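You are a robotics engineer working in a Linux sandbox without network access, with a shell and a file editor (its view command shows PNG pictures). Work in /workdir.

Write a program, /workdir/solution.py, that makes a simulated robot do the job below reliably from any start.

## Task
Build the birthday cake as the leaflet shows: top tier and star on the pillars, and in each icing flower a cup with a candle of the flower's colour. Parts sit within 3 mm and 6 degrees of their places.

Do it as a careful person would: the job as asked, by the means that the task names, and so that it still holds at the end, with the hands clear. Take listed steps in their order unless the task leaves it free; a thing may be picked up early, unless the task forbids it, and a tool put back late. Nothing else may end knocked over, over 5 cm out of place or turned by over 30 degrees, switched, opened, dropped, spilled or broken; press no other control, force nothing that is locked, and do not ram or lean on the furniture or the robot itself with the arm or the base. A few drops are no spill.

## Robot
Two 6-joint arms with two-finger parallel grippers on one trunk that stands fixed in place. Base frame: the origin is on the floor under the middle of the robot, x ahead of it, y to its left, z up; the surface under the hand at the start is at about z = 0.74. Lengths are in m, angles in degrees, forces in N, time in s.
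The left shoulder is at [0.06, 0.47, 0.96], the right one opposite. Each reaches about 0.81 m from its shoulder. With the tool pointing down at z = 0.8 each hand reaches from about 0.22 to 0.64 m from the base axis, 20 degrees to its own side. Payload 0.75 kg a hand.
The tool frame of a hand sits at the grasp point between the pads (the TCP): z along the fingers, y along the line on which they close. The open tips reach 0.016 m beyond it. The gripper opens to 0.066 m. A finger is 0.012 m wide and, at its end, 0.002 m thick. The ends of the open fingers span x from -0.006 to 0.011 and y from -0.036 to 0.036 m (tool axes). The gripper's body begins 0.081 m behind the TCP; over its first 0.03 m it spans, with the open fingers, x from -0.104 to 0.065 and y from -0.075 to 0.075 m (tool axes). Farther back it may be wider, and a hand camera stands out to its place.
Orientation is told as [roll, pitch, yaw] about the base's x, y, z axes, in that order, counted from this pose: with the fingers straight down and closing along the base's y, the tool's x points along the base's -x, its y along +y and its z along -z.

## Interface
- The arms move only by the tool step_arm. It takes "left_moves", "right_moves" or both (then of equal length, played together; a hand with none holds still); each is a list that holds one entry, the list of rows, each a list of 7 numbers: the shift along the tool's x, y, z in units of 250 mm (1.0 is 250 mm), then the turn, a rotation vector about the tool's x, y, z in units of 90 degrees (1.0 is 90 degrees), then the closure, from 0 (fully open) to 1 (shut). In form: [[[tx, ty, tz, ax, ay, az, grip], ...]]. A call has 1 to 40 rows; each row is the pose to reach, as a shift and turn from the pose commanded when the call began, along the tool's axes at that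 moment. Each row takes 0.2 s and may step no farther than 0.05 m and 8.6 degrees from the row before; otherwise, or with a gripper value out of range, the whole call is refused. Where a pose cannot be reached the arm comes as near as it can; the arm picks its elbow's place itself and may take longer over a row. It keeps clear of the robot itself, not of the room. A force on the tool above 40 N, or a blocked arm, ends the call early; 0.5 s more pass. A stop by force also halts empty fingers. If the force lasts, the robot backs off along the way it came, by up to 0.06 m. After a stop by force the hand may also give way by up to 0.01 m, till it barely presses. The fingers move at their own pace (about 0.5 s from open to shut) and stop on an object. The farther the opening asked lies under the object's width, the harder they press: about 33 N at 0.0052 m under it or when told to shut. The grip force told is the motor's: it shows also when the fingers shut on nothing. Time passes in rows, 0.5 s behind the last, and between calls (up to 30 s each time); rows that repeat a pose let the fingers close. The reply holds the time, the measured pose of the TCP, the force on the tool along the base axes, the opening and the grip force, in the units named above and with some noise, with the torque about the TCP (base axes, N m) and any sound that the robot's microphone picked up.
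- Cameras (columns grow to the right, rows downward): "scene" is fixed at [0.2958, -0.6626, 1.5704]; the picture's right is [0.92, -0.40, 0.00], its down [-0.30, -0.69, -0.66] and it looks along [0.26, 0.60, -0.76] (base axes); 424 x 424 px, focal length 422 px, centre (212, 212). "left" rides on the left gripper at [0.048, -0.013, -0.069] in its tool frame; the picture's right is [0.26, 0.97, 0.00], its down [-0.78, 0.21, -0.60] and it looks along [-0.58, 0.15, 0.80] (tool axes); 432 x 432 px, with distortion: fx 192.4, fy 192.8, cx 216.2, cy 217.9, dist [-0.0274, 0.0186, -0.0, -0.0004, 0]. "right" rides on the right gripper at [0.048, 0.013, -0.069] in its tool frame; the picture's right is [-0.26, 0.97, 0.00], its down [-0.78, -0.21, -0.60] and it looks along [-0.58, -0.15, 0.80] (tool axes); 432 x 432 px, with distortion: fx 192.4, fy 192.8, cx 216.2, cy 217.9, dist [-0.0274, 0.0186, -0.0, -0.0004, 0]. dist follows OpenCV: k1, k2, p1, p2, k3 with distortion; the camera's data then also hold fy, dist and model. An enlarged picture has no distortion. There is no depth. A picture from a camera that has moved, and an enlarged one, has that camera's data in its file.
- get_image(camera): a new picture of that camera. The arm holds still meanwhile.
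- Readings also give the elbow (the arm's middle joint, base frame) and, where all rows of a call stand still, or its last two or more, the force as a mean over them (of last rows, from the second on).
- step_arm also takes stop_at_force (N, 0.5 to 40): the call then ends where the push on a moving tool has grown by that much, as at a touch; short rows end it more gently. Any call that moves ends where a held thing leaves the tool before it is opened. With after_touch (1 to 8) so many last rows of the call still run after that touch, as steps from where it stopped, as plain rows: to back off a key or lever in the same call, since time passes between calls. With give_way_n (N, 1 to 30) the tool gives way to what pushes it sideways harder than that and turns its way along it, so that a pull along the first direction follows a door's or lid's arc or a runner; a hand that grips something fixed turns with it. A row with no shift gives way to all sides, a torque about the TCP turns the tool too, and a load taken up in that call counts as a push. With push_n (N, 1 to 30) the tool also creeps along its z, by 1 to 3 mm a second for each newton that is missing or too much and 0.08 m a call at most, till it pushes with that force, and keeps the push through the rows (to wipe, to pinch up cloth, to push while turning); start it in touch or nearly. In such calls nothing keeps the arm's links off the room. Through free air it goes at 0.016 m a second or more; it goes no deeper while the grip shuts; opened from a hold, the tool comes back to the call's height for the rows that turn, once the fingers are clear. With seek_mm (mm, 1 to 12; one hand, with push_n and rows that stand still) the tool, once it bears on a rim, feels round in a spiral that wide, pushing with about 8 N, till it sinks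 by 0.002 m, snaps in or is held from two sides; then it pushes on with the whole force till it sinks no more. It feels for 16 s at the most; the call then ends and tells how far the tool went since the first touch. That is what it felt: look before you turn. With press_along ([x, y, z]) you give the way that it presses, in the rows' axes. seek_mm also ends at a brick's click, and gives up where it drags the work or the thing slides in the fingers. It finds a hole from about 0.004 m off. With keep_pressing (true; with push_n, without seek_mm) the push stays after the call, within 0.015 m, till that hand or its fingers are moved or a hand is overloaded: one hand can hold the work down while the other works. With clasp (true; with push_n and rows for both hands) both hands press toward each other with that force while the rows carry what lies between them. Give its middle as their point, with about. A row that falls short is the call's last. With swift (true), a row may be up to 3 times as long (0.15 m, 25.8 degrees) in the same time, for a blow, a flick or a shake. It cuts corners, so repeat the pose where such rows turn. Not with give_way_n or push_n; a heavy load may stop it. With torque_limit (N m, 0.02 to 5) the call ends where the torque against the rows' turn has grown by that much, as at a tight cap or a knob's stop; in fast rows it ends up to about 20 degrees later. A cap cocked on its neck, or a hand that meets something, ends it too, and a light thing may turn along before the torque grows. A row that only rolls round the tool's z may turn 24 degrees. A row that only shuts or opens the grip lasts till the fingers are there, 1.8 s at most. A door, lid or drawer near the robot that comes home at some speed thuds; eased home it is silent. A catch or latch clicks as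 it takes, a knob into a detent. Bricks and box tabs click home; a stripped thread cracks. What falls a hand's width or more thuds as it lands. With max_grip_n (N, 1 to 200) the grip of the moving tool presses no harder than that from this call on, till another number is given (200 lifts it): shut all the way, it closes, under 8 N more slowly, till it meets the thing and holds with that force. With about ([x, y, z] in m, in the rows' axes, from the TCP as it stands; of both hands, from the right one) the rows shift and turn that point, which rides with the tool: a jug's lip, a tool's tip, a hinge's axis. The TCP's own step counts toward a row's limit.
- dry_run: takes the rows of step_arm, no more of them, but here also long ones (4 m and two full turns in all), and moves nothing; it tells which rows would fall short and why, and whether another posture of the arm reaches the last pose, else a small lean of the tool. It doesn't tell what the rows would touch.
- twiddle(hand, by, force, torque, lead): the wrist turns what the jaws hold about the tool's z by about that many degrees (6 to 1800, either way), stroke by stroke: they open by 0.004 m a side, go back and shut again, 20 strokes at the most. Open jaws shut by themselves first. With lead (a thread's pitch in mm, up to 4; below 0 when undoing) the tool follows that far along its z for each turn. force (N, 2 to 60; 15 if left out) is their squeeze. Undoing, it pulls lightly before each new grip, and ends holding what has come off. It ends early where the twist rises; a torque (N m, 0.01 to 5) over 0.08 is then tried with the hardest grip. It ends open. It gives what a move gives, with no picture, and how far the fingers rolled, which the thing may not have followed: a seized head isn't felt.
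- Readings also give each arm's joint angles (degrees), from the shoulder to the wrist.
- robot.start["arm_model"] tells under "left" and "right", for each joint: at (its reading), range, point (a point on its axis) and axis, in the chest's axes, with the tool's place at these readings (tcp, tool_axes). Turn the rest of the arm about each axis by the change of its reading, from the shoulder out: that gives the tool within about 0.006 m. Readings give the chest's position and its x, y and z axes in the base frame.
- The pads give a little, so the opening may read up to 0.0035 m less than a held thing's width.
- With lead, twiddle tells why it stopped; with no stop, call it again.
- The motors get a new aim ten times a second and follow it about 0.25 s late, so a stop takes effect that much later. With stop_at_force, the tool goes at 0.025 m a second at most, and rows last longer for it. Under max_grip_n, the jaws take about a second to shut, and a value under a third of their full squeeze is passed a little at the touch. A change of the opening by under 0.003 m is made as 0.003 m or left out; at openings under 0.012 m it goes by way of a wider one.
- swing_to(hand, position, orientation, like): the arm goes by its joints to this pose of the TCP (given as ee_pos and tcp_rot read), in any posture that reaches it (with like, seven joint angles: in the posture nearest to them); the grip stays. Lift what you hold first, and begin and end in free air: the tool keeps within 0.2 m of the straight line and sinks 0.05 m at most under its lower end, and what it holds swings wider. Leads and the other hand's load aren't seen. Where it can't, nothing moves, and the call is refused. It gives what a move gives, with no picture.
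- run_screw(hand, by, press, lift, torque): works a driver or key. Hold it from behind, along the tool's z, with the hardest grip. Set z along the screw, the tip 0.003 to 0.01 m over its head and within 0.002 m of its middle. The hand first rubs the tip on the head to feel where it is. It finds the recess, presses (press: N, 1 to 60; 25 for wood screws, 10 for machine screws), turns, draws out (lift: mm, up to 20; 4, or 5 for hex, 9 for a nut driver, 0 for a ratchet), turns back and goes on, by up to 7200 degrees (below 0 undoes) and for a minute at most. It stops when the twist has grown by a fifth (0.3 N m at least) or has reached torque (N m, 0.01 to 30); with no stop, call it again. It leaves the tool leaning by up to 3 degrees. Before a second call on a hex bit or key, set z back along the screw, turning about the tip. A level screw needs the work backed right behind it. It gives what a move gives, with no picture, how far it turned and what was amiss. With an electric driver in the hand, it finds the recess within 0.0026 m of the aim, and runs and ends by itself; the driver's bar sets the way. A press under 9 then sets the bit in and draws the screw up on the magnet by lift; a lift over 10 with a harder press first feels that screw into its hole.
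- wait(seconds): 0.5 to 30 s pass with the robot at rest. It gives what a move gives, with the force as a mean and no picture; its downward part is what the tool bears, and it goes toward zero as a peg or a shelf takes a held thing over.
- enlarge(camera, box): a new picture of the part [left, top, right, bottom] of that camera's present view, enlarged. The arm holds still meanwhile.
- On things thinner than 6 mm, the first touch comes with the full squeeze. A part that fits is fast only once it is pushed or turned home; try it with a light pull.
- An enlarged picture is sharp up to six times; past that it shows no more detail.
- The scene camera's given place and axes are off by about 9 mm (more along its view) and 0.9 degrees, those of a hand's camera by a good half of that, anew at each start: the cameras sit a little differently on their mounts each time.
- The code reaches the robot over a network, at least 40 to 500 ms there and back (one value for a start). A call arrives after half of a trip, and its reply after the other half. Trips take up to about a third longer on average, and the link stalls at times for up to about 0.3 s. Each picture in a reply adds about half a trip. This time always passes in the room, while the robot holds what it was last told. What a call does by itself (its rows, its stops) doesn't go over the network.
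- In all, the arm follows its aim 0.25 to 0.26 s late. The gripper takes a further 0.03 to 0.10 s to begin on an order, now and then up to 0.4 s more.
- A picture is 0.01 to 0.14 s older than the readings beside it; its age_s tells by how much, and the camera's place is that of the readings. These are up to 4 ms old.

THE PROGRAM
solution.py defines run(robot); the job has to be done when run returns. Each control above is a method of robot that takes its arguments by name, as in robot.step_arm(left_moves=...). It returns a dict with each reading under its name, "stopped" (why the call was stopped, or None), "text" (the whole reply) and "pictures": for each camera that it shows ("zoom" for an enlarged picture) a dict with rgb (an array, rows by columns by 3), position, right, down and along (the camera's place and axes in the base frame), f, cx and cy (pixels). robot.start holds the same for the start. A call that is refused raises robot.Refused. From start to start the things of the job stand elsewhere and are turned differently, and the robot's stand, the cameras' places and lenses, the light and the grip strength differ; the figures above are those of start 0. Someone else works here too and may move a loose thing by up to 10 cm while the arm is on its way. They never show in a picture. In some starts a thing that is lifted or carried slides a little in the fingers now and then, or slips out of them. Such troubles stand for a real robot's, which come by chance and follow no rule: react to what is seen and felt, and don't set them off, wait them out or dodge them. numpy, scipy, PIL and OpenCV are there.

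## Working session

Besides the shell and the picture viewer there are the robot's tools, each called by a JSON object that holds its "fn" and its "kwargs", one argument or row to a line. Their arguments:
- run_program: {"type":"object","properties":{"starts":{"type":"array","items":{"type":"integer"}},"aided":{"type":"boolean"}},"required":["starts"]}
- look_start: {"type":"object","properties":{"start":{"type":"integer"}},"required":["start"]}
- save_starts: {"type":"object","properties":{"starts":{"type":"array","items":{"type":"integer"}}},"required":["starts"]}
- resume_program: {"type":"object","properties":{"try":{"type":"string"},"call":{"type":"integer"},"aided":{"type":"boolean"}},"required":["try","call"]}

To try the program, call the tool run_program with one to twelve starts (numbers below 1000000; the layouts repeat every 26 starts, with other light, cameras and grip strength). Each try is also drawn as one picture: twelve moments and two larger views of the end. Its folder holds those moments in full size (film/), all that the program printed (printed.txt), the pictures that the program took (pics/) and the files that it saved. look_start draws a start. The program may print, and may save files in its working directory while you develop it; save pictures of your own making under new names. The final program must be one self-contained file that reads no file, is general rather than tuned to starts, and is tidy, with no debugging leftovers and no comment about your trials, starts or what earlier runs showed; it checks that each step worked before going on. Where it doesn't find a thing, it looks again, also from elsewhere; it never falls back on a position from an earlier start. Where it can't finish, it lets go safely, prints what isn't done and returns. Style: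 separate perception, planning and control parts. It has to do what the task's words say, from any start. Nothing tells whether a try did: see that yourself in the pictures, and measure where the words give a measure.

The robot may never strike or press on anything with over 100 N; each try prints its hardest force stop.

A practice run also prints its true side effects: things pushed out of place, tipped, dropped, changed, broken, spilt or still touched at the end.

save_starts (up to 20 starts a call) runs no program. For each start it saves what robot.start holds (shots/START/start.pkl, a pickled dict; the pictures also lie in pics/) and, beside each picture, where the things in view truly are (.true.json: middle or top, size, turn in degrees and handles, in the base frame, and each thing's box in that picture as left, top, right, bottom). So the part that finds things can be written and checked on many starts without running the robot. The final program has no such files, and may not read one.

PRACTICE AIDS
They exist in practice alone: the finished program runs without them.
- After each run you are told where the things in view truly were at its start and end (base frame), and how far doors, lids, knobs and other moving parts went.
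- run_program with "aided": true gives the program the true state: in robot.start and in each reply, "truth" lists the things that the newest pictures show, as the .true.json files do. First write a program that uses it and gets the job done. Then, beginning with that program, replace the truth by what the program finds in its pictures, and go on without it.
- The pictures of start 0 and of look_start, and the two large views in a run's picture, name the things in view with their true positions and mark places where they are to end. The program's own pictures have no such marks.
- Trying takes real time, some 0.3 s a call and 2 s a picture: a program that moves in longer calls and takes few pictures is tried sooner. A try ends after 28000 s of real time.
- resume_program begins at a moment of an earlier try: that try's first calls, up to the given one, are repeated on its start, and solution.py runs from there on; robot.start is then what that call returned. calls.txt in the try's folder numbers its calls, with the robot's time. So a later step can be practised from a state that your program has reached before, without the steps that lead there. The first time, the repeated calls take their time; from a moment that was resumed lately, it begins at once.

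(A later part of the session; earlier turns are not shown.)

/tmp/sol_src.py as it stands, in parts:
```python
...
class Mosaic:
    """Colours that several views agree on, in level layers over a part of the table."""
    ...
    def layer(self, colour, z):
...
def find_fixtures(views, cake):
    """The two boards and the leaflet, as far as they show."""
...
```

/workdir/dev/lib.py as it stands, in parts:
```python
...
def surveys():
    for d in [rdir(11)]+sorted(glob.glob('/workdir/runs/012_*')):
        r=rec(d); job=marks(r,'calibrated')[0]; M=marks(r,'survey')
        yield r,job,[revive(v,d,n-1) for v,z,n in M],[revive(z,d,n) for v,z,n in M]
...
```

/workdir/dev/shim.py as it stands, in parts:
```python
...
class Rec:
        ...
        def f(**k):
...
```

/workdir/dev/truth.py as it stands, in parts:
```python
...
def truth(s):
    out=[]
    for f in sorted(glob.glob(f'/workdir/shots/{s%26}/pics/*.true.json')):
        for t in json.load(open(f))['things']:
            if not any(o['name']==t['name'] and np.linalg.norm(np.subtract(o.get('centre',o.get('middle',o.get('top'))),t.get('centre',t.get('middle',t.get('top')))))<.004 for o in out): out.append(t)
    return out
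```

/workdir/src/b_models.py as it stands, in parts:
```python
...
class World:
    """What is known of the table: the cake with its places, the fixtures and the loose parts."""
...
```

```bash
cd /workdir; cat dev/build.sh dev/shim.py dev/lib.py dev/show.py dev/truth.py dev/x2.py dev/x3.py dev/t4.py dev/t9.py; ls shots | head -40; ls /workdir /workdir/pics | head -80
```

```text
#!/bin/bash
cd /workdir; cat src/[a-z]_*.py dev/shim.py dev/$1 > solution.py; python3 -c "import ast;ast.parse(open('/workdir/solution.py').read())"


# ---- dev shim
import pickle,time,traceback,io,sys
np.set_printoptions(precision=3,suppress=True,linewidth=200)
class Rec:
    def __init__(s,robot): s.r=robot; s.start=robot.start; s.Refused=robot.Refused; s.log=[]; s.n=0; s.truth=list(robot.start.get('truth',[])); s.t=0; s.real=0; s.marks=[]
    def __getattr__(s,name):
        def f(**k):
            t=time.time()
            try: r=getattr(s.r,name)(**k)
            except s.Refused as e: s.log.append(dict(name=name,args=k,refused=str(e))); raise
            s.real+=time.time()-t; s.t=r.get('t',s.t)
            if r.get('pictures'): s.n+=1
            if r.get('truth'): s.truth=r['truth']
            small={**r,'pictures':{c:{**p,'rgb':s.n} for c,p in r.get('pictures',{}).items()}}
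            if r.get('stopped') or 'sound' in r.get('text','') or 'hear' in r.get('text',''): print('   !',len(s.log)+1,name,r.get('stopped'),[l for l in r['text'].split('\n') if 'left_' not in l and 'right_' not in l and 'chest' not in l][1:])
            s.log.append(dict(name=name,args=k,reply=small,dt=time.time()-t)); return r
        return f
_NAMED={id(v):k for k,v in list(globals().items()) if isinstance(v,Shape)}; _NAMED.update({id(v):'KINDS:'+k for k,v in KINDS.items()})
class _P(pickle.Pickler):
    def persistent_id(s,o):
        if id(o) in _NAMED: return _NAMED[id(o)]
        if isinstance(o,type) and globals().get(o.__name__) is o: return o.__name__
        if type(o).__name__ in('Rec','Replay'): return 'REC'
class _U(pickle.Unpickler):
    def persistent_load(s,k): return KINDS[k[6:]] if k.startswith('KINDS:') else globals().get(k)
def dumps(o): b=io.BytesIO(); _P(b).dump(o); return b.getvalue()
def loads(b): return _U(io.BytesIO(b)).load()
REC=None
def mark(tag,o=None): REC.marks.append((len(REC.log),tag,dumps(o)))
def dev(main):
    def run(robot):
        global REC
        REC=Rec(robot); t=time.time(); c=time.process_time()
        try: main(REC)
        except Exception: print(traceback.format_exc()[-1500:])
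        print(f'calls {len(REC.log)} pics {REC.n} sim {REC.t:.0f} real {time.time()-t:.0f} in calls {REC.real:.0f}')
        pickle.dump(dict(start={**robot.start,'pictures':{c:{**p,'rgb':0} for c,p in robot.start.get('pictures',{}).items()}},log=REC.log,marks=REC.marks),open('rec.pkl','wb'))
    return run
def resumed(robot,d,tag,index=0):
    r=pickle.load(open(f'/workdir/runs/{d}/rec.pkl','rb')); job=loads([m for m in r['marks'] if m[1]==tag][index][2]); job.rig.robot=robot
    for a in job.arms:
        a.lens=dict(r['start']['pictures'][a.hand]) if not hasattr(a,'lens') else a.lens
        if not hasattr(a,'band_errors'): a.band_errors=np.zeros((2,6)); del a.band
        a.lens['rgb']=np.zeros((432,432,3),np.uint8)
    return job,r
def alltruth(r):
    out=[]
    for l in [r['start']]+[l.get('reply',{}) for l in r['log']]:
        for t in l.get('truth',[]) or []:
            if not any(o['name']==t['name'] and np.linalg.norm(np.subtract(o['centre'],t['centre']))<.004 for o in out): out.append(t)
    return out
def truthframe(job,T):
    c=[t for t in T if 'iced' in t['name']][0]; P=job.world.cake.pose; yaw=yaw_of(P)+wrap(c['yaw']*DEG-yaw_of(P),np.pi)
    return P@inverse(planar(*c['centre'][:2],CAKE_TOP,yaw))
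def slim(v):
    import copy
    w=copy.copy(v); w.rgb=w.smooth=None; return w
def LOG(tag,*a):
    out=[]
    for x in a:
        if isinstance(x,View): mark('view',(tag,slim(x),[Thing(t.name,t.shape,t.pose) for t in JOB.world.things()+[r.load for r in JOB.arms if r.load]]))
        elif isinstance(x,Guess): out.append(f'[{x.score:.2f}/{x.seen:.0f}]')
        elif isinstance(x,np.ndarray) and x.shape==(6,) and not tag.startswith('down'): out.append(' '.join(f'{v:.1f}' for v in x[:3]/MM)+' / '+' '.join(f'{v:.1f}' for v in x[3:]/DEG)+';')
        elif isinstance(x,np.ndarray): out.append(' '.join(f'{v:.1f}' for v in x.ravel())+';')
        elif isinstance(x,float): out.append(f'{x:.4g}' if abs(x)<.1 else f'{x:.2f}')
        else: out.append(str(x))
    if tag.startswith('  '): print(tag.strip()[0]+':',*out,end=' ')
    else: print(len(REC.log),tag,*out)
def setjob(j):
    global JOB; JOB=j
_picture=Rig.picture
def _pic(self,*a,**k):
    v=_picture(self,*a,**k); v.n=REC.n; return v
Rig.picture=_pic
import glob,sys,types,numpy as np,cv2,pickle,time
np.set_printoptions(precision=4,suppress=True,linewidth=200)
def source(): return ''.join(open(f).read() for f in sorted(glob.glob('/workdir/src/[a-z]_*.py')))
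S=types.ModuleType('sol'); sys.modules['sol']=S
open('/tmp/sol_src.py','w').write(source())
exec(compile(source(),'/tmp/sol_src.py','exec'),S.__dict__)
globals().update({k:v for k,v in S.__dict__.items() if not k.startswith('__')})
from lg import load,picof,sheet,plot,rundir
def campose(p): return make_pose(Rotation.from_matrix(np.array([p['right'],p['down'],p['along']]).T).as_matrix(),p['position'])
def overlay(view,things,scenery=(),k=2,col=(0,255,0)):
    im=cv2.resize(view.rgb,None,fx=k,fy=k,interpolation=cv2.INTER_CUBIC)
    for t in things:
        for u in visible_edges(t,view,scenery)[1]: cv2.circle(im,tuple(np.rint(((u+.5)*k-.5)*16).astype(int).tolist()),14,col,-1,cv2.LINE_AA,4)
    return im
exec(compile(open('/workdir/dev/shim.py').read(),'shim','exec'),S.__dict__); loads=S.loads; dumps=S.dumps
def rdir(n,s=None): return sorted(glob.glob(f'/workdir/runs/{n:03d}_start{"*" if s is None else s}'))[-1]
def rec(d): r=pickle.load(open(d+'/rec.pkl','rb')); r['dir']=d; return r
import functools,os
@functools.lru_cache(None)
def _files(d): return sorted((f for f in glob.glob(d+'/pics/*.png') if not os.path.basename(f).startswith('000_')),key=lambda f:int(os.path.basename(f).split('_')[0]))
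def png(d,n,cam=None): return np.ascontiguousarray(cv2.imread(_files(d)[n-1] if n else f'{d}/pics/000_{cam}.png')[...,::-1])
def marks(r,tag): return [loads(b) for n,t,b in r['marks'] if t==tag]
def revive(v,d,n):
    if hasattr(v,'middle'):
        p=dict(rgb=png(d,n),f=v.focal[0],fy=v.focal[1],cx=v.middle[0]+.5,cy=v.middle[1]+.5,dist=v.distortion if v.distortion.any() else None)
        return View(p,v.pose,v.station,v.occluders)
def alltruth(r):
    out=[]
    for l in [r['start']]+[l.get('reply',{}) for l in r['log']]:
        for t in l.get('truth',[]) or []:
            if not any(o['name']==t['name'] and np.linalg.norm(np.subtract(o['centre'],t['centre']))<.004 for o in out): out.append(t)
    return out
def truthframe(job,T):
    c=[t for t in T if 'iced' in t['name']][0]; P=job.world.cake.pose; yaw=yaw_of(P)+wrap(c['yaw']*DEG-yaw_of(P),np.pi)
    return P@inverse(planar(*c['centre'][:2],CAKE_TOP,yaw))
def surveys():
    for d in [rdir(11)]+sorted(glob.glob('/workdir/runs/012_*')):
        r=rec(d); job=marks(r,'calibrated')[0]; M=marks(r,'survey')
        yield r,job,[revive(v,d,n-1) for v,z,n in M],[revive(z,d,n) for v,z,n in M]
def unslim(v,d):
    v.rgb=png(d,v.n); v.smooth=cv2.GaussianBlur(v.rgb.astype(np.float32),(0,0),0.9); return v
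def bright(im,g=.7): return ((im/255.)**g*255).astype(np.uint8)
from lib import *
# show.py run [start] first count [cols size]
a=sys.argv[1].split(':'); d=rdir(int(a[0]),a[1] if len(a)>1 else None); r=rec(d); M=[(n,loads(b)) for n,t,b in r['marks'] if t=='view']
sel=[i for s in sys.argv[2].split(',') for i in (range(*map(int,s.split('-'))) if '-' in s else [int(s)])] if sys.argv[2][0]!='c' else [i for i,(n,_) in enumerate(M) if int(sys.argv[2][1:].split('-')[0])<=n<=int(sys.argv[2].split('-')[-1].lstrip('c'))]
ims=[];lab=[]
F=_f=sorted(glob.glob(d+'/pics/*.png'))
for i in sel:
    if i>=len(M): break
    n,(tag,v,things)=M[i]; unslim(v,d); v.rgb=bright(v.rgb,.8)
    ims.append(overlay(v,[t for t in things if t.name in KINDS or t.name=='cake'],things)); lab.append(f'{i} call {n} {tag}')
sheet(ims,'/workdir/pics/o.png',int(sys.argv[3]) if len(sys.argv)>3 else 3,int(sys.argv[4]) if len(sys.argv)>4 else 500,lab)
import json,glob,numpy as np
def truth(s):
    out=[]
    for f in sorted(glob.glob(f'/workdir/shots/{s%26}/pics/*.true.json')):
        for t in json.load(open(f))['things']:
            if not any(o['name']==t['name'] and np.linalg.norm(np.subtract(o.get('centre',o.get('middle',o.get('top'))),t.get('centre',t.get('middle',t.get('top')))))<.004 for o in out): out.append(t)
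    return out
def main(robot):
    job,r=resumed(robot,'011_start18','calibrated'); P=job.world.cake.pose; W=job.world=World(); W.cake.pose=P; job.unseen=[Thing('unseen', Shape([Box((170, 1200), (-800, 800), (700, 860))], 1), np.eye(4)),Thing('unseen',Shape([Box((0, 600), (-800, 800), (700, 1030))], 1),shift(X*(P[0,3]+.13)))]
    for a in job.arms:
        k=Kinematics(a.hand); k.errors=a.kinematics.errors; a.kinematics=k
    T=alltruth(r); F=truthframe(job,T)
    V=[]
    for arm,s in zip(job.arms,(1,-1)):
        for x,y in ((.3,.3),(.46,.15),(.46,.42),(.64,.3)):
            job.face(arm,np.array([x,y*s,.75]),(.3,.36)); V.append(job.rig.picture(arm))
        job.go(arm,arm.home)
    W.fixtures+=find_fixtures(V,W.cake); print([f.name for f in W.fixtures]); job.unseen=job.unseen[:1]
    for t in T:
        name=[k for k in KINDS if k in t['name']]
        if not name: continue
        name='cup' if 'cup' in t['name'] else name[0]; col=t['name'].split()[0] if name=='candle' else None
        c=apply(F,np.array(t['centre'])); arm=job.arms[int(c[1]<0)]; kind=KINDS[name]; views=[]
        if length(job.rig.other(arm).q-job.rig.other(arm).home)>.1: job.go(job.rig.other(arm),job.rig.other(arm).home)
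        for k in range(3):
            job.go(arm,best_viewpoint(arm,c[None]+Z*.005,(.15,.19,.24),(.8,.7,.5)[k],job.obstacles(arm)+[W.table],W.things(),[v.eye for v in views]))
            views.append(job.rig.picture(arm,c,kind.shape.radius+.012)); mark('view',(name,col,c,slim(views[-1])))
        t0=time.time(); g=fit_part(name,col,resting_poses(W,kind,c),views[:2],W.things(),.012); W.loose.append(g.thing)
        print(name,round(g.score,2),int(g.seen),((g.thing.centre-c)/MM).round(1),round(lean_of(g.thing.pose)/DEG),t['tilt'],round(time.time()-t0,1))
    for a in job.arms: job.go(a,a.home)
    job.unseen=[]; mark('examined',job)
run=dev(main)
def do(job,place,part,arm):
    W=job.world; goal=W.cake.pose@place.local
    for a in job.arms:
        if a is not arm and place.name!='pillar': job.go(a,a.home)
    ob=[W.table]+[t for t in W.things() if t is not part]
    tr=best_transfer(arm,part,goal,grasp_costs(arm,part.kind,part.pose,ob),grasp_costs(arm,part.kind,goal,ob))
    print('==',place,'cost',round(tr.cost,2),'tilt',round(180-lean_of(tr.grasp)/DEG),round(tr.grasp[2,0],1))
    job.take(tr)
    try: job.put(tr,place)
    except Trouble as e: print(e); o=job.rig.other(arm); job.go(o,o.home); job.put(tr,place)
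    mark('placed',job)
def main(robot):
    job,r=resumed(robot,'015_start18','placed',-1); W=job.world; setjob(job); L=list(W.loose); P=W.places; l,r=job.arms
    do(job,P[2],L[1],r); do(job,P[1],L[0],r); do(job,P[4],L[-1],l); do(job,P[5],L[5],l)
    do(job,P[10],L[2],r); do(job,P[11],L[3],r); do(job,P[12],L[4],r); do(job,P[13],L[6],l)
run=dev(main)
from lib import *
for r,job,V,Zs in surveys():
    T=alltruth(r); F=truthframe(job,T); w=World(); w.cake.pose=job.world.cake.pose; t=time.time()
    w.fixtures+=find_fixtures(V,w.cake)
    print(r['dir'][-7:],[(f.name,(f.pose[:2,3]-w.cake.pose[:2,3]).round(3).tolist(),round(yaw_of(f.pose)/DEG),round(settle_on_edges(f,V,w.things(),[2*MM]),2)) for f in w.fixtures[1:]],round(time.time()-t,1))
    m=Mosaic(V+Zs if len(sys.argv)>1 else V,(.15,-.66),(.85,.66),ignored=[w.cake]+[f for f in w.fixtures if f.name=='leaflet'])
    for name,col,key in (('plate',None,'plate'),('tier',None,'tier'),('star',None,'star'),('pillar',None,'pillar'),('candle','pink','pink s'),('candle','blue','blue'),('candle','yellow','yellow'),('cup',None,'cup')):
        C=candidates(m,w,name,col,KINDS[name].count+2); tr=np.array([apply(F,np.array(t['centre'])) for t in T if key in t['name']]); out=''
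        for i,(v,P) in enumerate(C):
            p=Part(name,P,col); d=length(tr-p.centre).min()/MM if len(tr) else 99
            out+=f' {v:.2f}'+('L' if abs(P[2,2])<.5 else '')+(f'({d:.0f})' if d<15 else '?')
            if i<KINDS[name].count: w.loose.append(p)
        print('  ',key,out,end=' |')
    print(round(time.time()-t,1))
from lib import *
d=rdir(14); r=rec(d); job=marks(r,'examined')[0]; W=job.world; M=marks(r,'view')
W.steps=World().steps; W.places=[p for s in W.steps for p in s]
for p in W.loose:
    z=dict(pillar=.779,candle=.743,star=.758,plate=.76,tier=.76).get(p.name)
    if z: p.pose=planar(*p.pose[:2,3],z,yaw_of(p.pose))
def rng(c):
    t=np.degrees(TILTS[np.flatnonzero(np.isfinite(c).any(1))%len(TILTS)]); return ' '.join(f'{a.min():.0f}..{a.max():.0f}' for a in (t[t<0],t[t>=0]) if len(a)) or '-'
for k,kind in KINDS.items(): t=time.time(); g=grasps_of(kind); print(k,rng(g[...,0,0]),round(time.time()-t,2))
for p in W.loose:
    arm=job.arms[int(p.pose[1,3]<0)]; t=time.time(); c=grasp_costs(arm,p.kind,p.pose,[W.table]+job.obstacles(arm,[p])); print(p.name,p.pose[:3,3],rng(c),c.min().round(2),round(time.time()-t,2))
for pl in W.places:
    goal=W.cake.pose@pl.local; t=time.time()
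    C=[grasp_costs(a,pl.kind,goal,[W.table]+job.obstacles(a,W.loose)) for a in job.arms]
    print(pl,goal[:2,3],*[f'| {rng(c)} ({c.min():.2f})' for c in C],round(time.time()-t,2)); pl.part=Part(pl.name,goal)
0
1
10
11
12
13
14
15
16
17
18
19
2
20
21
22
23
24
25
3
4
5
6
7
8
9
/workdir:
dev
mont.py
pics
runs
shots
solution.py
src
start0

/workdir/pics:
c6.png
caketop.png
leaf_above.png
m_left.png
o.png
z5.png
```

```bash
cd /workdir/dev; python3 -c "
from truth import *
for t in truth(18): print(t)
"; python3 -c "
from truth import *
import collections
for s in range(26):
    T=truth(s)
    c=[t for t in T if 'iced' in t['name']][0]
    print(s,'cake',np.round(c['centre'][:2],3),c['yaw'],[ (np.round(t['centre'][:2],3).tolist(),t['yaw']) for t in T if 'board' in t['name'] or 'leaflet' in t['name']], len(T))
"
```

```text
{'name': 'iced birthday cake', 'centre': [0.452, -0.032, 0.781], 'size': [0.21, 0.21, 0.082], 'yaw': -108.0, 'tilt': 0, 'foot_top_z': [0.74, 0.822], 'box': [-9, 30, 20, 128]}
{'name': 'spiked pillar', 'centre': [0.303, -0.238, 0.789], 'size': [0.02, 0.02, 0.093], 'yaw': -94.0, 'tilt': 0, 'foot_top_z': [0.743, 0.836]}
{'name': 'spiked pillar', 'centre': [0.363, -0.241, 0.789], 'size': [0.02, 0.02, 0.093], 'yaw': -94.0, 'tilt': 0, 'foot_top_z': [0.743, 0.836]}
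{'name': 'spiked pillar', 'centre': [0.299, -0.293, 0.789], 'size': [0.02, 0.02, 0.093], 'yaw': -94.0, 'tilt': 0, 'foot_top_z': [0.743, 0.836]}
{'name': 'spiked pillar', 'centre': [0.359, -0.296, 0.789], 'size': [0.02, 0.02, 0.093], 'yaw': -94.0, 'tilt': 0, 'foot_top_z': [0.743, 0.836]}
{'name': 'separator plate', 'centre': [0.475, -0.279, 0.774], 'size': [0.098, 0.098, 0.029], 'yaw': -94.0, 'tilt': 0, 'foot_top_z': [0.76, 0.789]}
{'name': 'small top tier', 'centre': [0.349, -0.373, 0.784], 'size': [0.058, 0.058, 0.048], 'yaw': -94.0, 'tilt': 0, 'foot_top_z': [0.76, 0.808]}
{'name': 'gold star topper', 'centre': [0.499, -0.38, 0.774], 'size': [0.038, 0.005, 0.062], 'yaw': -94.0, 'tilt': 0, 'foot_top_z': [0.743, 0.805]}
{'name': 'candle cup', 'centre': [0.658, 0.361, 0.747], 'size': [0.016, 0.016, 0.03], 'yaw': -70.0, 'tilt': 85, 'foot_top_z': [0.734, 0.759], 'box': [186, 207, 193, 220]}
{'name': 'pink striped candle', 'centre': [0.48, 0.365, 0.773], 'size': [0.006, 0.006, 0.06], 'yaw': -90.0, 'tilt': 0, 'foot_top_z': [0.743, 0.803], 'box': [207, 139, 211, 150]}
{'name': 'candle cup', 'centre': [0.281, 0.307, 0.747], 'size': [0.016, 0.016, 0.03], 'yaw': 140.0, 'tilt': 86, 'foot_top_z': [0.736, 0.757]}
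{'name': 'blue striped candle', 'centre': [0.545, 0.3, 0.773], 'size': [0.006, 0.006, 0.06], 'yaw': -90.0, 'tilt': 0, 'foot_top_z': [0.743, 0.803], 'box': [162, 166, 169, 179]}
{'name': 'yellow striped candle', 'centre': [0.48, 0.235, 0.773], 'size': [0.006, 0.006, 0.06], 'yaw': -90.0, 'tilt': 0, 'foot_top_z': [0.743, 0.803], 'box': [120, 120, 133, 131]}
{'name': 'candle cup', 'centre': [0.595, 0.293, 0.747], 'size': [0.016, 0.016, 0.03], 'yaw': 151.0, 'tilt': 86, 'foot_top_z': [0.736, 0.757], 'box': [160, 185, 171, 194]}
{'name': 'pink striped candle', 'centre': [0.545, 0.235, 0.773], 'size': [0.006, 0.006, 0.06], 'yaw': -90.0, 'tilt': 0, 'foot_top_z': [0.743, 0.803], 'box': [123, 159, 133, 171]}
{'name': 'candle cup', 'centre': [0.604, 0.268, 0.747], 'size': [0.016, 0.016, 0.03], 'yaw': 22.0, 'tilt': 86, 'foot_top_z': [0.736, 0.757], 'box': [142, 184, 158, 193]}
0 cake [ 0.54  -0.067] 39.0 [] 16
1 cake [0.509 0.029] 60.0 [] 16
2 cake [ 0.392 -0.1  ] 116.0 [] 16
3 cake [ 0.432 -0.003] 112.0 [] 16
4 cake [ 0.587 -0.216] 94.0 [] 16
5 cake [0.394 0.02 ] 62.0 [] 16
6 cake [ 0.41  -0.115] -147.0 [] 16
7 cake [ 0.566 -0.051] 36.0 [] 16
8 cake [ 0.519 -0.079] 180.0 [] 16
9 cake [ 0.588 -0.034] 179.0 [] 16
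10 cake [ 0.385 -0.064] -3.0 [] 16
11 cake [ 0.433 -0.115] -7.0 [] 16
12 cake [ 0.558 -0.002] 111.0 [] 16
13 cake [ 0.478 -0.045] 127.0 [] 16
14 cake [ 0.414 -0.137] -153.0 [] 16
15 cake [ 0.461 -0.07 ] 162.0 [] 16
16 cake [ 0.443 -0.103] -38.0 [] 16
17 cake [ 0.535 -0.097] 179.0 [] 16
18 cake [ 0.452 -0.032] -108.0 [] 16
19 cake [ 0.365 -0.113] 164.0 [] 16
20 cake [ 0.528 -0.016] -149.0 [] 16
21 cake [ 0.406 -0.078] 54.0 [] 16
22 cake [0.521 0.017] 95.0 [] 16
23 cake [0.537 0.003] -150.0 [] 16
24 cake [ 0.445 -0.046] -66.0 [] 16
25 cake [ 0.424 -0.076] -76.0 [] 16
```

View /workdir/start0/pics/000_scene.png

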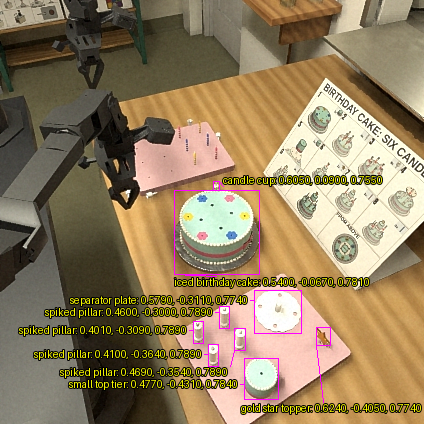

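```bash
cd /workdir/dev; python3 -c "
from truth import *
import collections
for s in range(26):
    T=truth(s)
    c=[t for t in T if 'iced' in t['name']][0]
    print(s,'cake',np.round(c['centre'][:2],2),'cups',[ (*np.round(t['centre'][:3],3).tolist(),t['tilt']) for t in T if 'cup' in t['name']], 'cand',np.round(np.mean([t['centre'][:2] for t in T if 'striped' in t['name']],0),2), 'star',[np.round(t['centre'][:2],2).tolist() for t in T if 'star' in t['name']])
"; ls /workdir/runs/016_start18; cat /workdir/runs/016_start18/*.txt | tail -5 | cut -c1-600
```

```text
0 cake [ 0.54 -0.07] cups [(0.376, 0.154, 0.747, 88), (0.605, 0.09, 0.755, 180), (0.631, 0.363, 0.759, 6), (0.425, 0.39, 0.747, 86)] cand [0.61 0.23] star [[0.62, -0.4]]
1 cake [0.51 0.03] cups [(0.361, 0.169, 0.747, 86), (0.419, 0.209, 0.747, 86), (0.54, 0.159, 0.747, 88), (0.338, 0.345, 0.747, 85), (0.33, 0.391, 0.747, 86)] cand [0.56 0.33] star []
2 cake [ 0.39 -0.1 ] cups [(0.528, 0.133, 0.747, 86), (0.392, 0.369, 0.747, 86), (0.412, 0.128, 0.747, 86), (0.287, 0.195, 0.747, 86)] cand [0.51 0.23] star [[0.58, -0.44]]
3 cake [ 0.43 -0.  ] cups [(0.285, 0.338, 0.747, 88), (0.345, 0.3, 0.759, 0), (0.655, 0.241, 0.747, 86), (0.49, 0.165, 0.747, 86), (0.381, 0.469, 0.755, 180)] cand [0.51 0.28] star []
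4 cake [ 0.59 -0.22] cups [(0.346, 0.255, 0.755, 180), (0.378, 0.044, 0.747, 86), (0.712, 0.262, 0.747, 86), (0.509, 0.33, 0.747, 86)] cand [0.61 0.13] star [[0.66, -0.54]]
5 cake [0.39 0.02] cups [(0.615, 0.409, 0.747, 86), (0.221, 0.505, 0.747, 86), (0.356, 0.472, 0.747, 88), (0.553, 0.308, 0.747, 86)] cand [0.46 0.33] star [[0.48, -0.33]]
6 cake [ 0.41 -0.12] cups [(0.592, 0.126, 0.747, 86), (0.279, 0.135, 0.747, 86), (0.278, 0.188, 0.747, 86), (0.441, 0.027, 0.755, 180)] cand [0.51 0.18] star [[0.58, -0.47]]
7 cake [ 0.57 -0.05] cups [(0.456, 0.37, 0.747, 86), (0.39, 0.128, 0.747, 86), (0.386, 0.338, 0.747, 88), (0.705, 0.183, 0.747, 86)] cand [0.61 0.23] star [[0.62, -0.4]]
8 cake [ 0.52 -0.08] cups [(0.395, 0.25, 0.759, 0), (0.664, 0.276, 0.747, 88), (0.324, 0.157, 0.747, 86), (0.478, 0.117, 0.747, 86)] cand [0.56 0.23] star [[0.63, -0.38]]
9 cake [ 0.59 -0.03] cups [(0.436, 0.124, 0.747, 86), (0.413, 0.139, 0.755, 180), (0.407, 0.289, 0.755, 180), (0.56, 0.25, 0.759, 0), (0.391, 0.282, 0.747, 85)] cand [0.65 0.21] star [[0.72, -0.43]]
10 cake [ 0.38 -0.06] cups [(0.257, 0.233, 0.747, 86), (0.602, 0.176, 0.747, 88), (0.291, 0.135, 0.747, 86), (0.625, 0.148, 0.747, 88)] cand [0.51 0.18] star [[0.51, -0.47]]
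11 cake [ 0.43 -0.12] cups [(0.274, 0.17, 0.747, 86), (0.283, 0.269, 0.747, 88), (0.286, 0.207, 0.747, 88), (0.483, 0.369, 0.747, 86)] cand [0.51 0.23] star [[0.51, -0.43]]
12 cake [ 0.56 -0.  ] cups [(0.721, 0.393, 0.747, 86), (0.537, 0.416, 0.747, 86), (0.341, 0.397, 0.755, 180), (0.357, 0.21, 0.755, 180)] cand [0.61 0.3 ] star [[0.63, -0.38]]
13 cake [ 0.48 -0.04] cups [(0.514, 0.083, 0.755, 180), (0.401, 0.37, 0.747, 88), (0.395, 0.098, 0.747, 86), (0.46, 0.315, 0.759, 0)] cand [0.56 0.23] star [[0.61, -0.4]]
14 cake [ 0.41 -0.14] cups [(0.607, 0.246, 0.747, 85), (0.271, 0.128, 0.747, 86), (0.251, 0.192, 0.755, 180), (0.357, 0.029, 0.755, 180), (0.396, 0.083, 0.747, 86)] cand [0.51 0.18] star []
15 cake [ 0.46 -0.07] cups [(0.407, 0.107, 0.747, 88), (0.345, 0.25, 0.759, 0), (0.617, 0.199, 0.747, 86), (0.601, 0.372, 0.747, 86)] cand [0.51 0.23] star [[0.58, -0.4]]
16 cake [ 0.44 -0.1 ] cups [(0.562, 0.017, 0.747, 88), (0.244, 0.173, 0.755, 180), (0.609, 0.286, 0.747, 86), (0.339, 0.358, 0.747, 86)] cand [0.51 0.18] star [[0.58, -0.47]]
17 cake [ 0.54 -0.1 ] cups [(0.51, 0.084, 0.759, 0), (0.445, 0.15, 0.759, 0), (0.384, 0.132, 0.747, 88), (0.35, 0.255, 0.755, 180)] cand [0.61 0.13] star [[0.65, -0.5]]
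18 cake [ 0.45 -0.03] cups [(0.658, 0.361, 0.747, 85), (0.281, 0.307, 0.747, 86), (0.595, 0.293, 0.747, 86), (0.604, 0.268, 0.747, 86)] cand [0.51 0.28] star [[0.5, -0.38]]
19 cake [ 0.36 -0.11] cups [(0.244, 0.091, 0.747, 86), (0.518, 0.083, 0.747, 88), (0.59, 0.265, 0.755, 180), (0.425, 0.019, 0.747, 86), (0.581, 0.144, 0.747, 86)] cand [0.46 0.18] star []
20 cake [ 0.53 -0.02] cups [(0.707, 0.239, 0.747, 86), (0.453, 0.447, 0.747, 85), (0.612, 0.448, 0.747, 86), (0.379, 0.238, 0.747, 86)] cand [0.61 0.28] star [[0.65, -0.38]]
21 cake [ 0.41 -0.08] cups [(0.237, 0.399, 0.747, 88), (0.43, 0.433, 0.747, 86), (0.446, 0.131, 0.747, 86), (0.236, 0.183, 0.747, 86)] cand [0.46 0.23] star [[0.51, -0.41]]
22 cake [0.52 0.02] cups [(0.299, 0.282, 0.755, 180), (0.323, 0.216, 0.747, 86), (0.328, 0.432, 0.747, 86), (0.332, 0.365, 0.747, 86)] cand [0.55 0.3 ] star [[0.58, -0.37]]
23 cake [0.54 0.  ] cups [(0.685, 0.367, 0.747, 86), (0.437, 0.407, 0.747, 86), (0.366, 0.263, 0.747, 86), (0.479, 0.282, 0.76, 0)] cand [0.6  0.28] star [[0.67, -0.35]]
24 cake [ 0.44 -0.05] cups [(0.604, 0.173, 0.747, 86), (0.287, 0.151, 0.747, 86), (0.324, 0.372, 0.747, 88), (0.345, 0.185, 0.759, 0)] cand [0.51 0.23] star [[0.5, -0.4]]
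25 cake [ 0.42 -0.08] cups [(0.28, 0.223, 0.747, 86), (0.345, 0.25, 0.759, 0), (0.602, 0.285, 0.747, 86), (0.41, 0.315, 0.759, 0), (0.595, 0.152, 0.747, 88)] cand [0.51 0.23] star []
calls.txt
film
film.png
pics
printed.txt
rec.pkl
solution.py
276 aligned 0.3 -0.0 -1.9 / 0.1 -0.0 -0.1;
278 measure [0.89/200] 0.1 -0.1 0.3 / 0.0 0.3 -0.0; [0.87/248] -0.1 -0.1 0.1 / 0.0 -0.0 -0.0;
d: 0.8 -0.3 -0.2; 0 c: -0.2 0.6 2.8; c: 1.4 -2.2 3.5; c: -1.0 0.8 1.3; c: 0.8 -0.7 2.2; c: -0.3 -0.2 2.5; d: 1.0 -0.2 11.7; 0 d: 1.2 -0.8 7.8; 0 d: -0.2 -0.1 2.6; 0 d: 1.2 -0.3 1.5; 0.58 d: 0.0 0.2 -0.5; 0 289 in -0.55 0.0 0.2 -1.5 / -0.7 0.4 -0.1;
293 seated [0.86/247] -0.2 -0.0 -0.2 / 0.1 -0.1 -0.0;
calls 293 pics 56 sim 894 real 285 in calls 259
```

View /workdir/runs/016_start18/film.png

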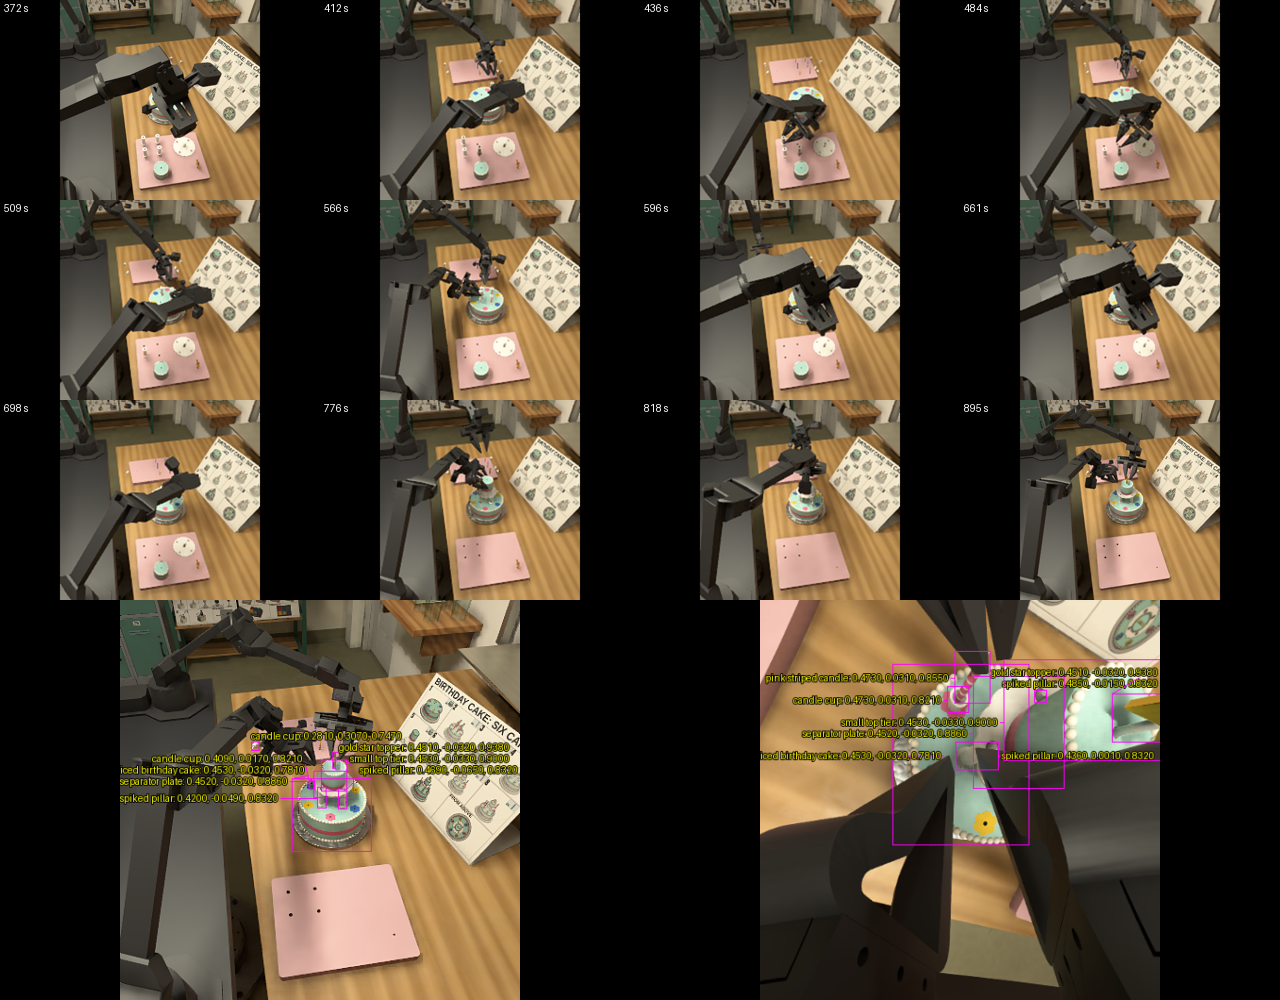

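```bash
cd /workdir; ls runs/016_start18/film; cat dev/lg.py; cat dev/feas.py | head -50
```

```text
00_372s.png
01_412s.png
02_436s.png
03_484s.png
04_509s.png
05_566s.png
06_596s.png
07_661s.png
08_698s.png
09_776s.png
10_818s.png
11_895s.png
import pickle,glob,cv2,numpy as np
def rundir(n=None):
    return sorted(glob.glob(f'/workdir/runs/{n:03d}_*' if n else '/workdir/runs/*'))[-1]
def load(n=None): return pickle.load(open(rundir(n)+'/log.pkl','rb'))
def picof(l): return list(l['reply']['pictures'].values())[0]
def sheet(ims,out,cols=4,size=432,labels=None):
    o=[]
    for n,i in enumerate(ims):
        k=size/max(i.shape[:2]); i=cv2.resize(np.ascontiguousarray(i[...,::-1] if i.ndim==3 else np.dstack([i]*3)),None,fx=k,fy=k,interpolation=cv2.INTER_CUBIC if k>1 else cv2.INTER_AREA)
        c=np.zeros((size,size,3),np.uint8); c[:i.shape[0],:i.shape[1]]=i[:size,:size]
        if labels: cv2.putText(c,str(labels[n]),(3,14),cv2.FONT_HERSHEY_SIMPLEX,0.5,(0,255,255),1)
        o.append(c)
    while len(o)%cols: o.append(np.zeros((size,size,3),np.uint8))
    cv2.imwrite(out,np.vstack([np.hstack(o[i:i+cols]) for i in range(0,len(o),cols)]))
def plot(series,out,w=1500,hh=190,marks=()):
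    rows=[]
    for name,ys in series:
        im=np.full((hh,w,3),255,np.uint8); ys=[np.array(y,float) for y in ys]; lo=min(np.nanmin(y) for y in ys); hi=max(np.nanmax(y) for y in ys)+1e-9
        Y=lambda v:int(hh-12-(v-lo)/(hi-lo)*(hh-24)); n=len(ys[0]); X=lambda i:int(45+i*(w-50)/n)
        stp=min([s for s in (.01,.02,.05,.1,.2,.5,1,2,5,10,20,50,100) if (hi-lo)/s<9])
        for v in np.arange(np.ceil(lo/stp)*stp,hi,stp): cv2.line(im,(45,Y(v)),(w,Y(v)),(220,220,220)); cv2.putText(im,f'{v:.2f}',(0,Y(v)+4),0,.38,(0,0,0))
        for m in marks: cv2.line(im,(X(m),0),(X(m),hh),(150,220,150))
        for y,c in zip(ys,[(200,0,0),(0,0,220),(0,140,0),(150,0,150)]):
            P=np.array([(X(i),Y(v)) for i,v in enumerate(y) if np.isfinite(v)]); cv2.polylines(im,[P],False,c)
            for p in P: cv2.circle(im,tuple(map(int,p)),1,c,-1)
        cv2.putText(im,name,(50,12),0,.5,(0,0,0)); rows.append(im)
    cv2.imwrite(out,np.vstack(rows))
from kin import *
import json
def boxpts(x,y,z,st=.008):
    g=[np.linspace(a,b,max(2,int(np.ceil((b-a)/st))+1)) for a,b in (x,y,z)]
    P=np.stack(np.meshgrid(*g,indexing='ij'),-1); m=np.ones(P.shape[:3],bool); m[1:-1,1:-1,1:-1]=False; return P[m]
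def hand(h,op):
    P=[]
    for z in np.arange(.016,-.072,-.004):
        x0=np.interp(-z,[-.016,0,.03,.045,.06],[0,-.0065,-.02,-.027,-.02]);x1=np.interp(-z,[-.016,0,.03,.045,.06],[.0085,.0125,.021,.029,.02]); t=np.interp(-z,[-.016,0,.02,.04],[.002,.008,.0175,.026])
        for s in(1,-1):
            for x in np.linspace(x0,x1,5): P+= [[x,s*(op/2+t),z],[x,s*op/2,z]]
    s=-SIDE[h]
    return np.vstack([P,boxpts((-.023,.023),(-.076,.076),(-.097,-.071)),boxpts((.023,.066),sorted((-.002*s,.026*s)),(-.093,-.066)),boxpts((-.04,.013),(-.02,.062),(-.132,-.097)),boxpts((-.105,-.05),(-.032,.032),(-.137,-.095)),boxpts((-.038,.038),(-.038,.038),(-.23,-.132),.015)])
def cyl(P,c,r,z0,z1):
    a=np.hypot(P[:,0]-c[0],P[:,1]-c[1])-r; b=np.maximum(z0-P[:,2],P[:,2]-z1)
    return (np.hypot(np.maximum(a,0),np.maximum(b,0))+np.minimum(np.maximum(a,b),0)).min()
def clear(P,obs): return min([P[:,2].min()-.76]+[cyl(P,*o) for o in obs])
def options(h,G,obs,op,tilts=range(0,95,10),azs=range(0,360,10),gz=.010,need=.006,spins=(0,180)):
    H=hand(h,op); out=[]
    for sp in spins:
      for t in tilts:
        for az in azs:
            R=toolR(az,t,sp); p=G-R@[.004,0,gz]; Q=ik(h,p,R)
            if not Q or Q[0][2]<np.radians(27): continue
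            Q2=ik(h,p+[0,0,.025],R)
            if not Q2 or Q2[0][2]<np.radians(22): continue
            cl=clear(H@R.T+p,obs)
            if cl>need: out.append((sp,t,az,cl,np.degrees(Q[0])))
    return out
def summ(o): return ''.join(('u' if sp else 'd')+(f'{min(ts):2d}-{max(ts):2d} ' if (ts:=[a[1] for a in o if a[0]==sp]) else '      ') for sp in (0,180))
if __name__=='__main__':
  for s in range(26):
    T=json.load(open(f'../shots/{s}/pics/000_scene.true.json'))['things']; c=np.array(T[0]['centre']); yaw=np.radians(T[0]['yaw'])
    F=[c+Rz(yaw+k*np.pi/3)@[.066,0,0] for k in range(6)]
    print(s)
    for h in ('right','left'):
        line=''
        for k in np.argsort([np.linalg.norm(f[:2]-[.06,-.47]) for f in F])[2:]:
            obs=[(c,.087,.74,.826),(c,.049,.82,.876),(c,.029,.82,.924),(c,.019,.82,.968)]+[(f,.004,.82,.885) for j,f in enumerate(F) if j!=k]
            line+=summ(options(h,np.r_[F[k][:2],.870],obs,.014))+'| '
        print('   ',h[0],line)
```

```bash
cd /workdir/dev; cat > t14.py <<'EOF'
from lib import *
ims=[];lab=[]
for r,job,V,Zs in surveys():
    w=World(); w.cake.pose=job.world.cake.pose
    w.fixtures+=find_fixtures(V,w.cake)
    m=Mosaic(V,(.15,-.66),(.85,.66),ignored=[w.cake]+[f for f in w.fixtures if f.name=='leaflet'])
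    a=np.dstack([m.layer('white speck',.749),m.layer('white speck',.749),m.layer('white speck',.768)])
    b=np.dstack([m.layer('pink speck',.785)+m.layer('yellow speck',.785),m.layer('yellow speck',.785)+.6*m.layer('mint',.808),m.layer('blue speck',.785)+.6*m.layer('mint',.808)])
    ims.append(np.hstack([np.clip(x*400,0,255).astype(np.uint8).transpose(1,0,2)[::-1,::-1] for x in (a,b)])); print(r['dir'],len(V),[v.rgb.shape for v in Zs[:1]])
cv2.imwrite('../pics/o.png',np.vstack(ims[:4])[...,::-1])
EOF
python3 t14.py
```

```text
/workdir/runs/011_start18 12 [(432, 432, 3)]
/workdir/runs/012_start1 12 [(432, 432, 3)]
/workdir/runs/012_start14 12 [(432, 432, 3)]
/workdir/runs/012_start23 12 [(432, 432, 3)]
/workdir/runs/012_start4 12 [(432, 432, 3)]
/workdir/runs/012_start7 12 [(432, 432, 3)]
```

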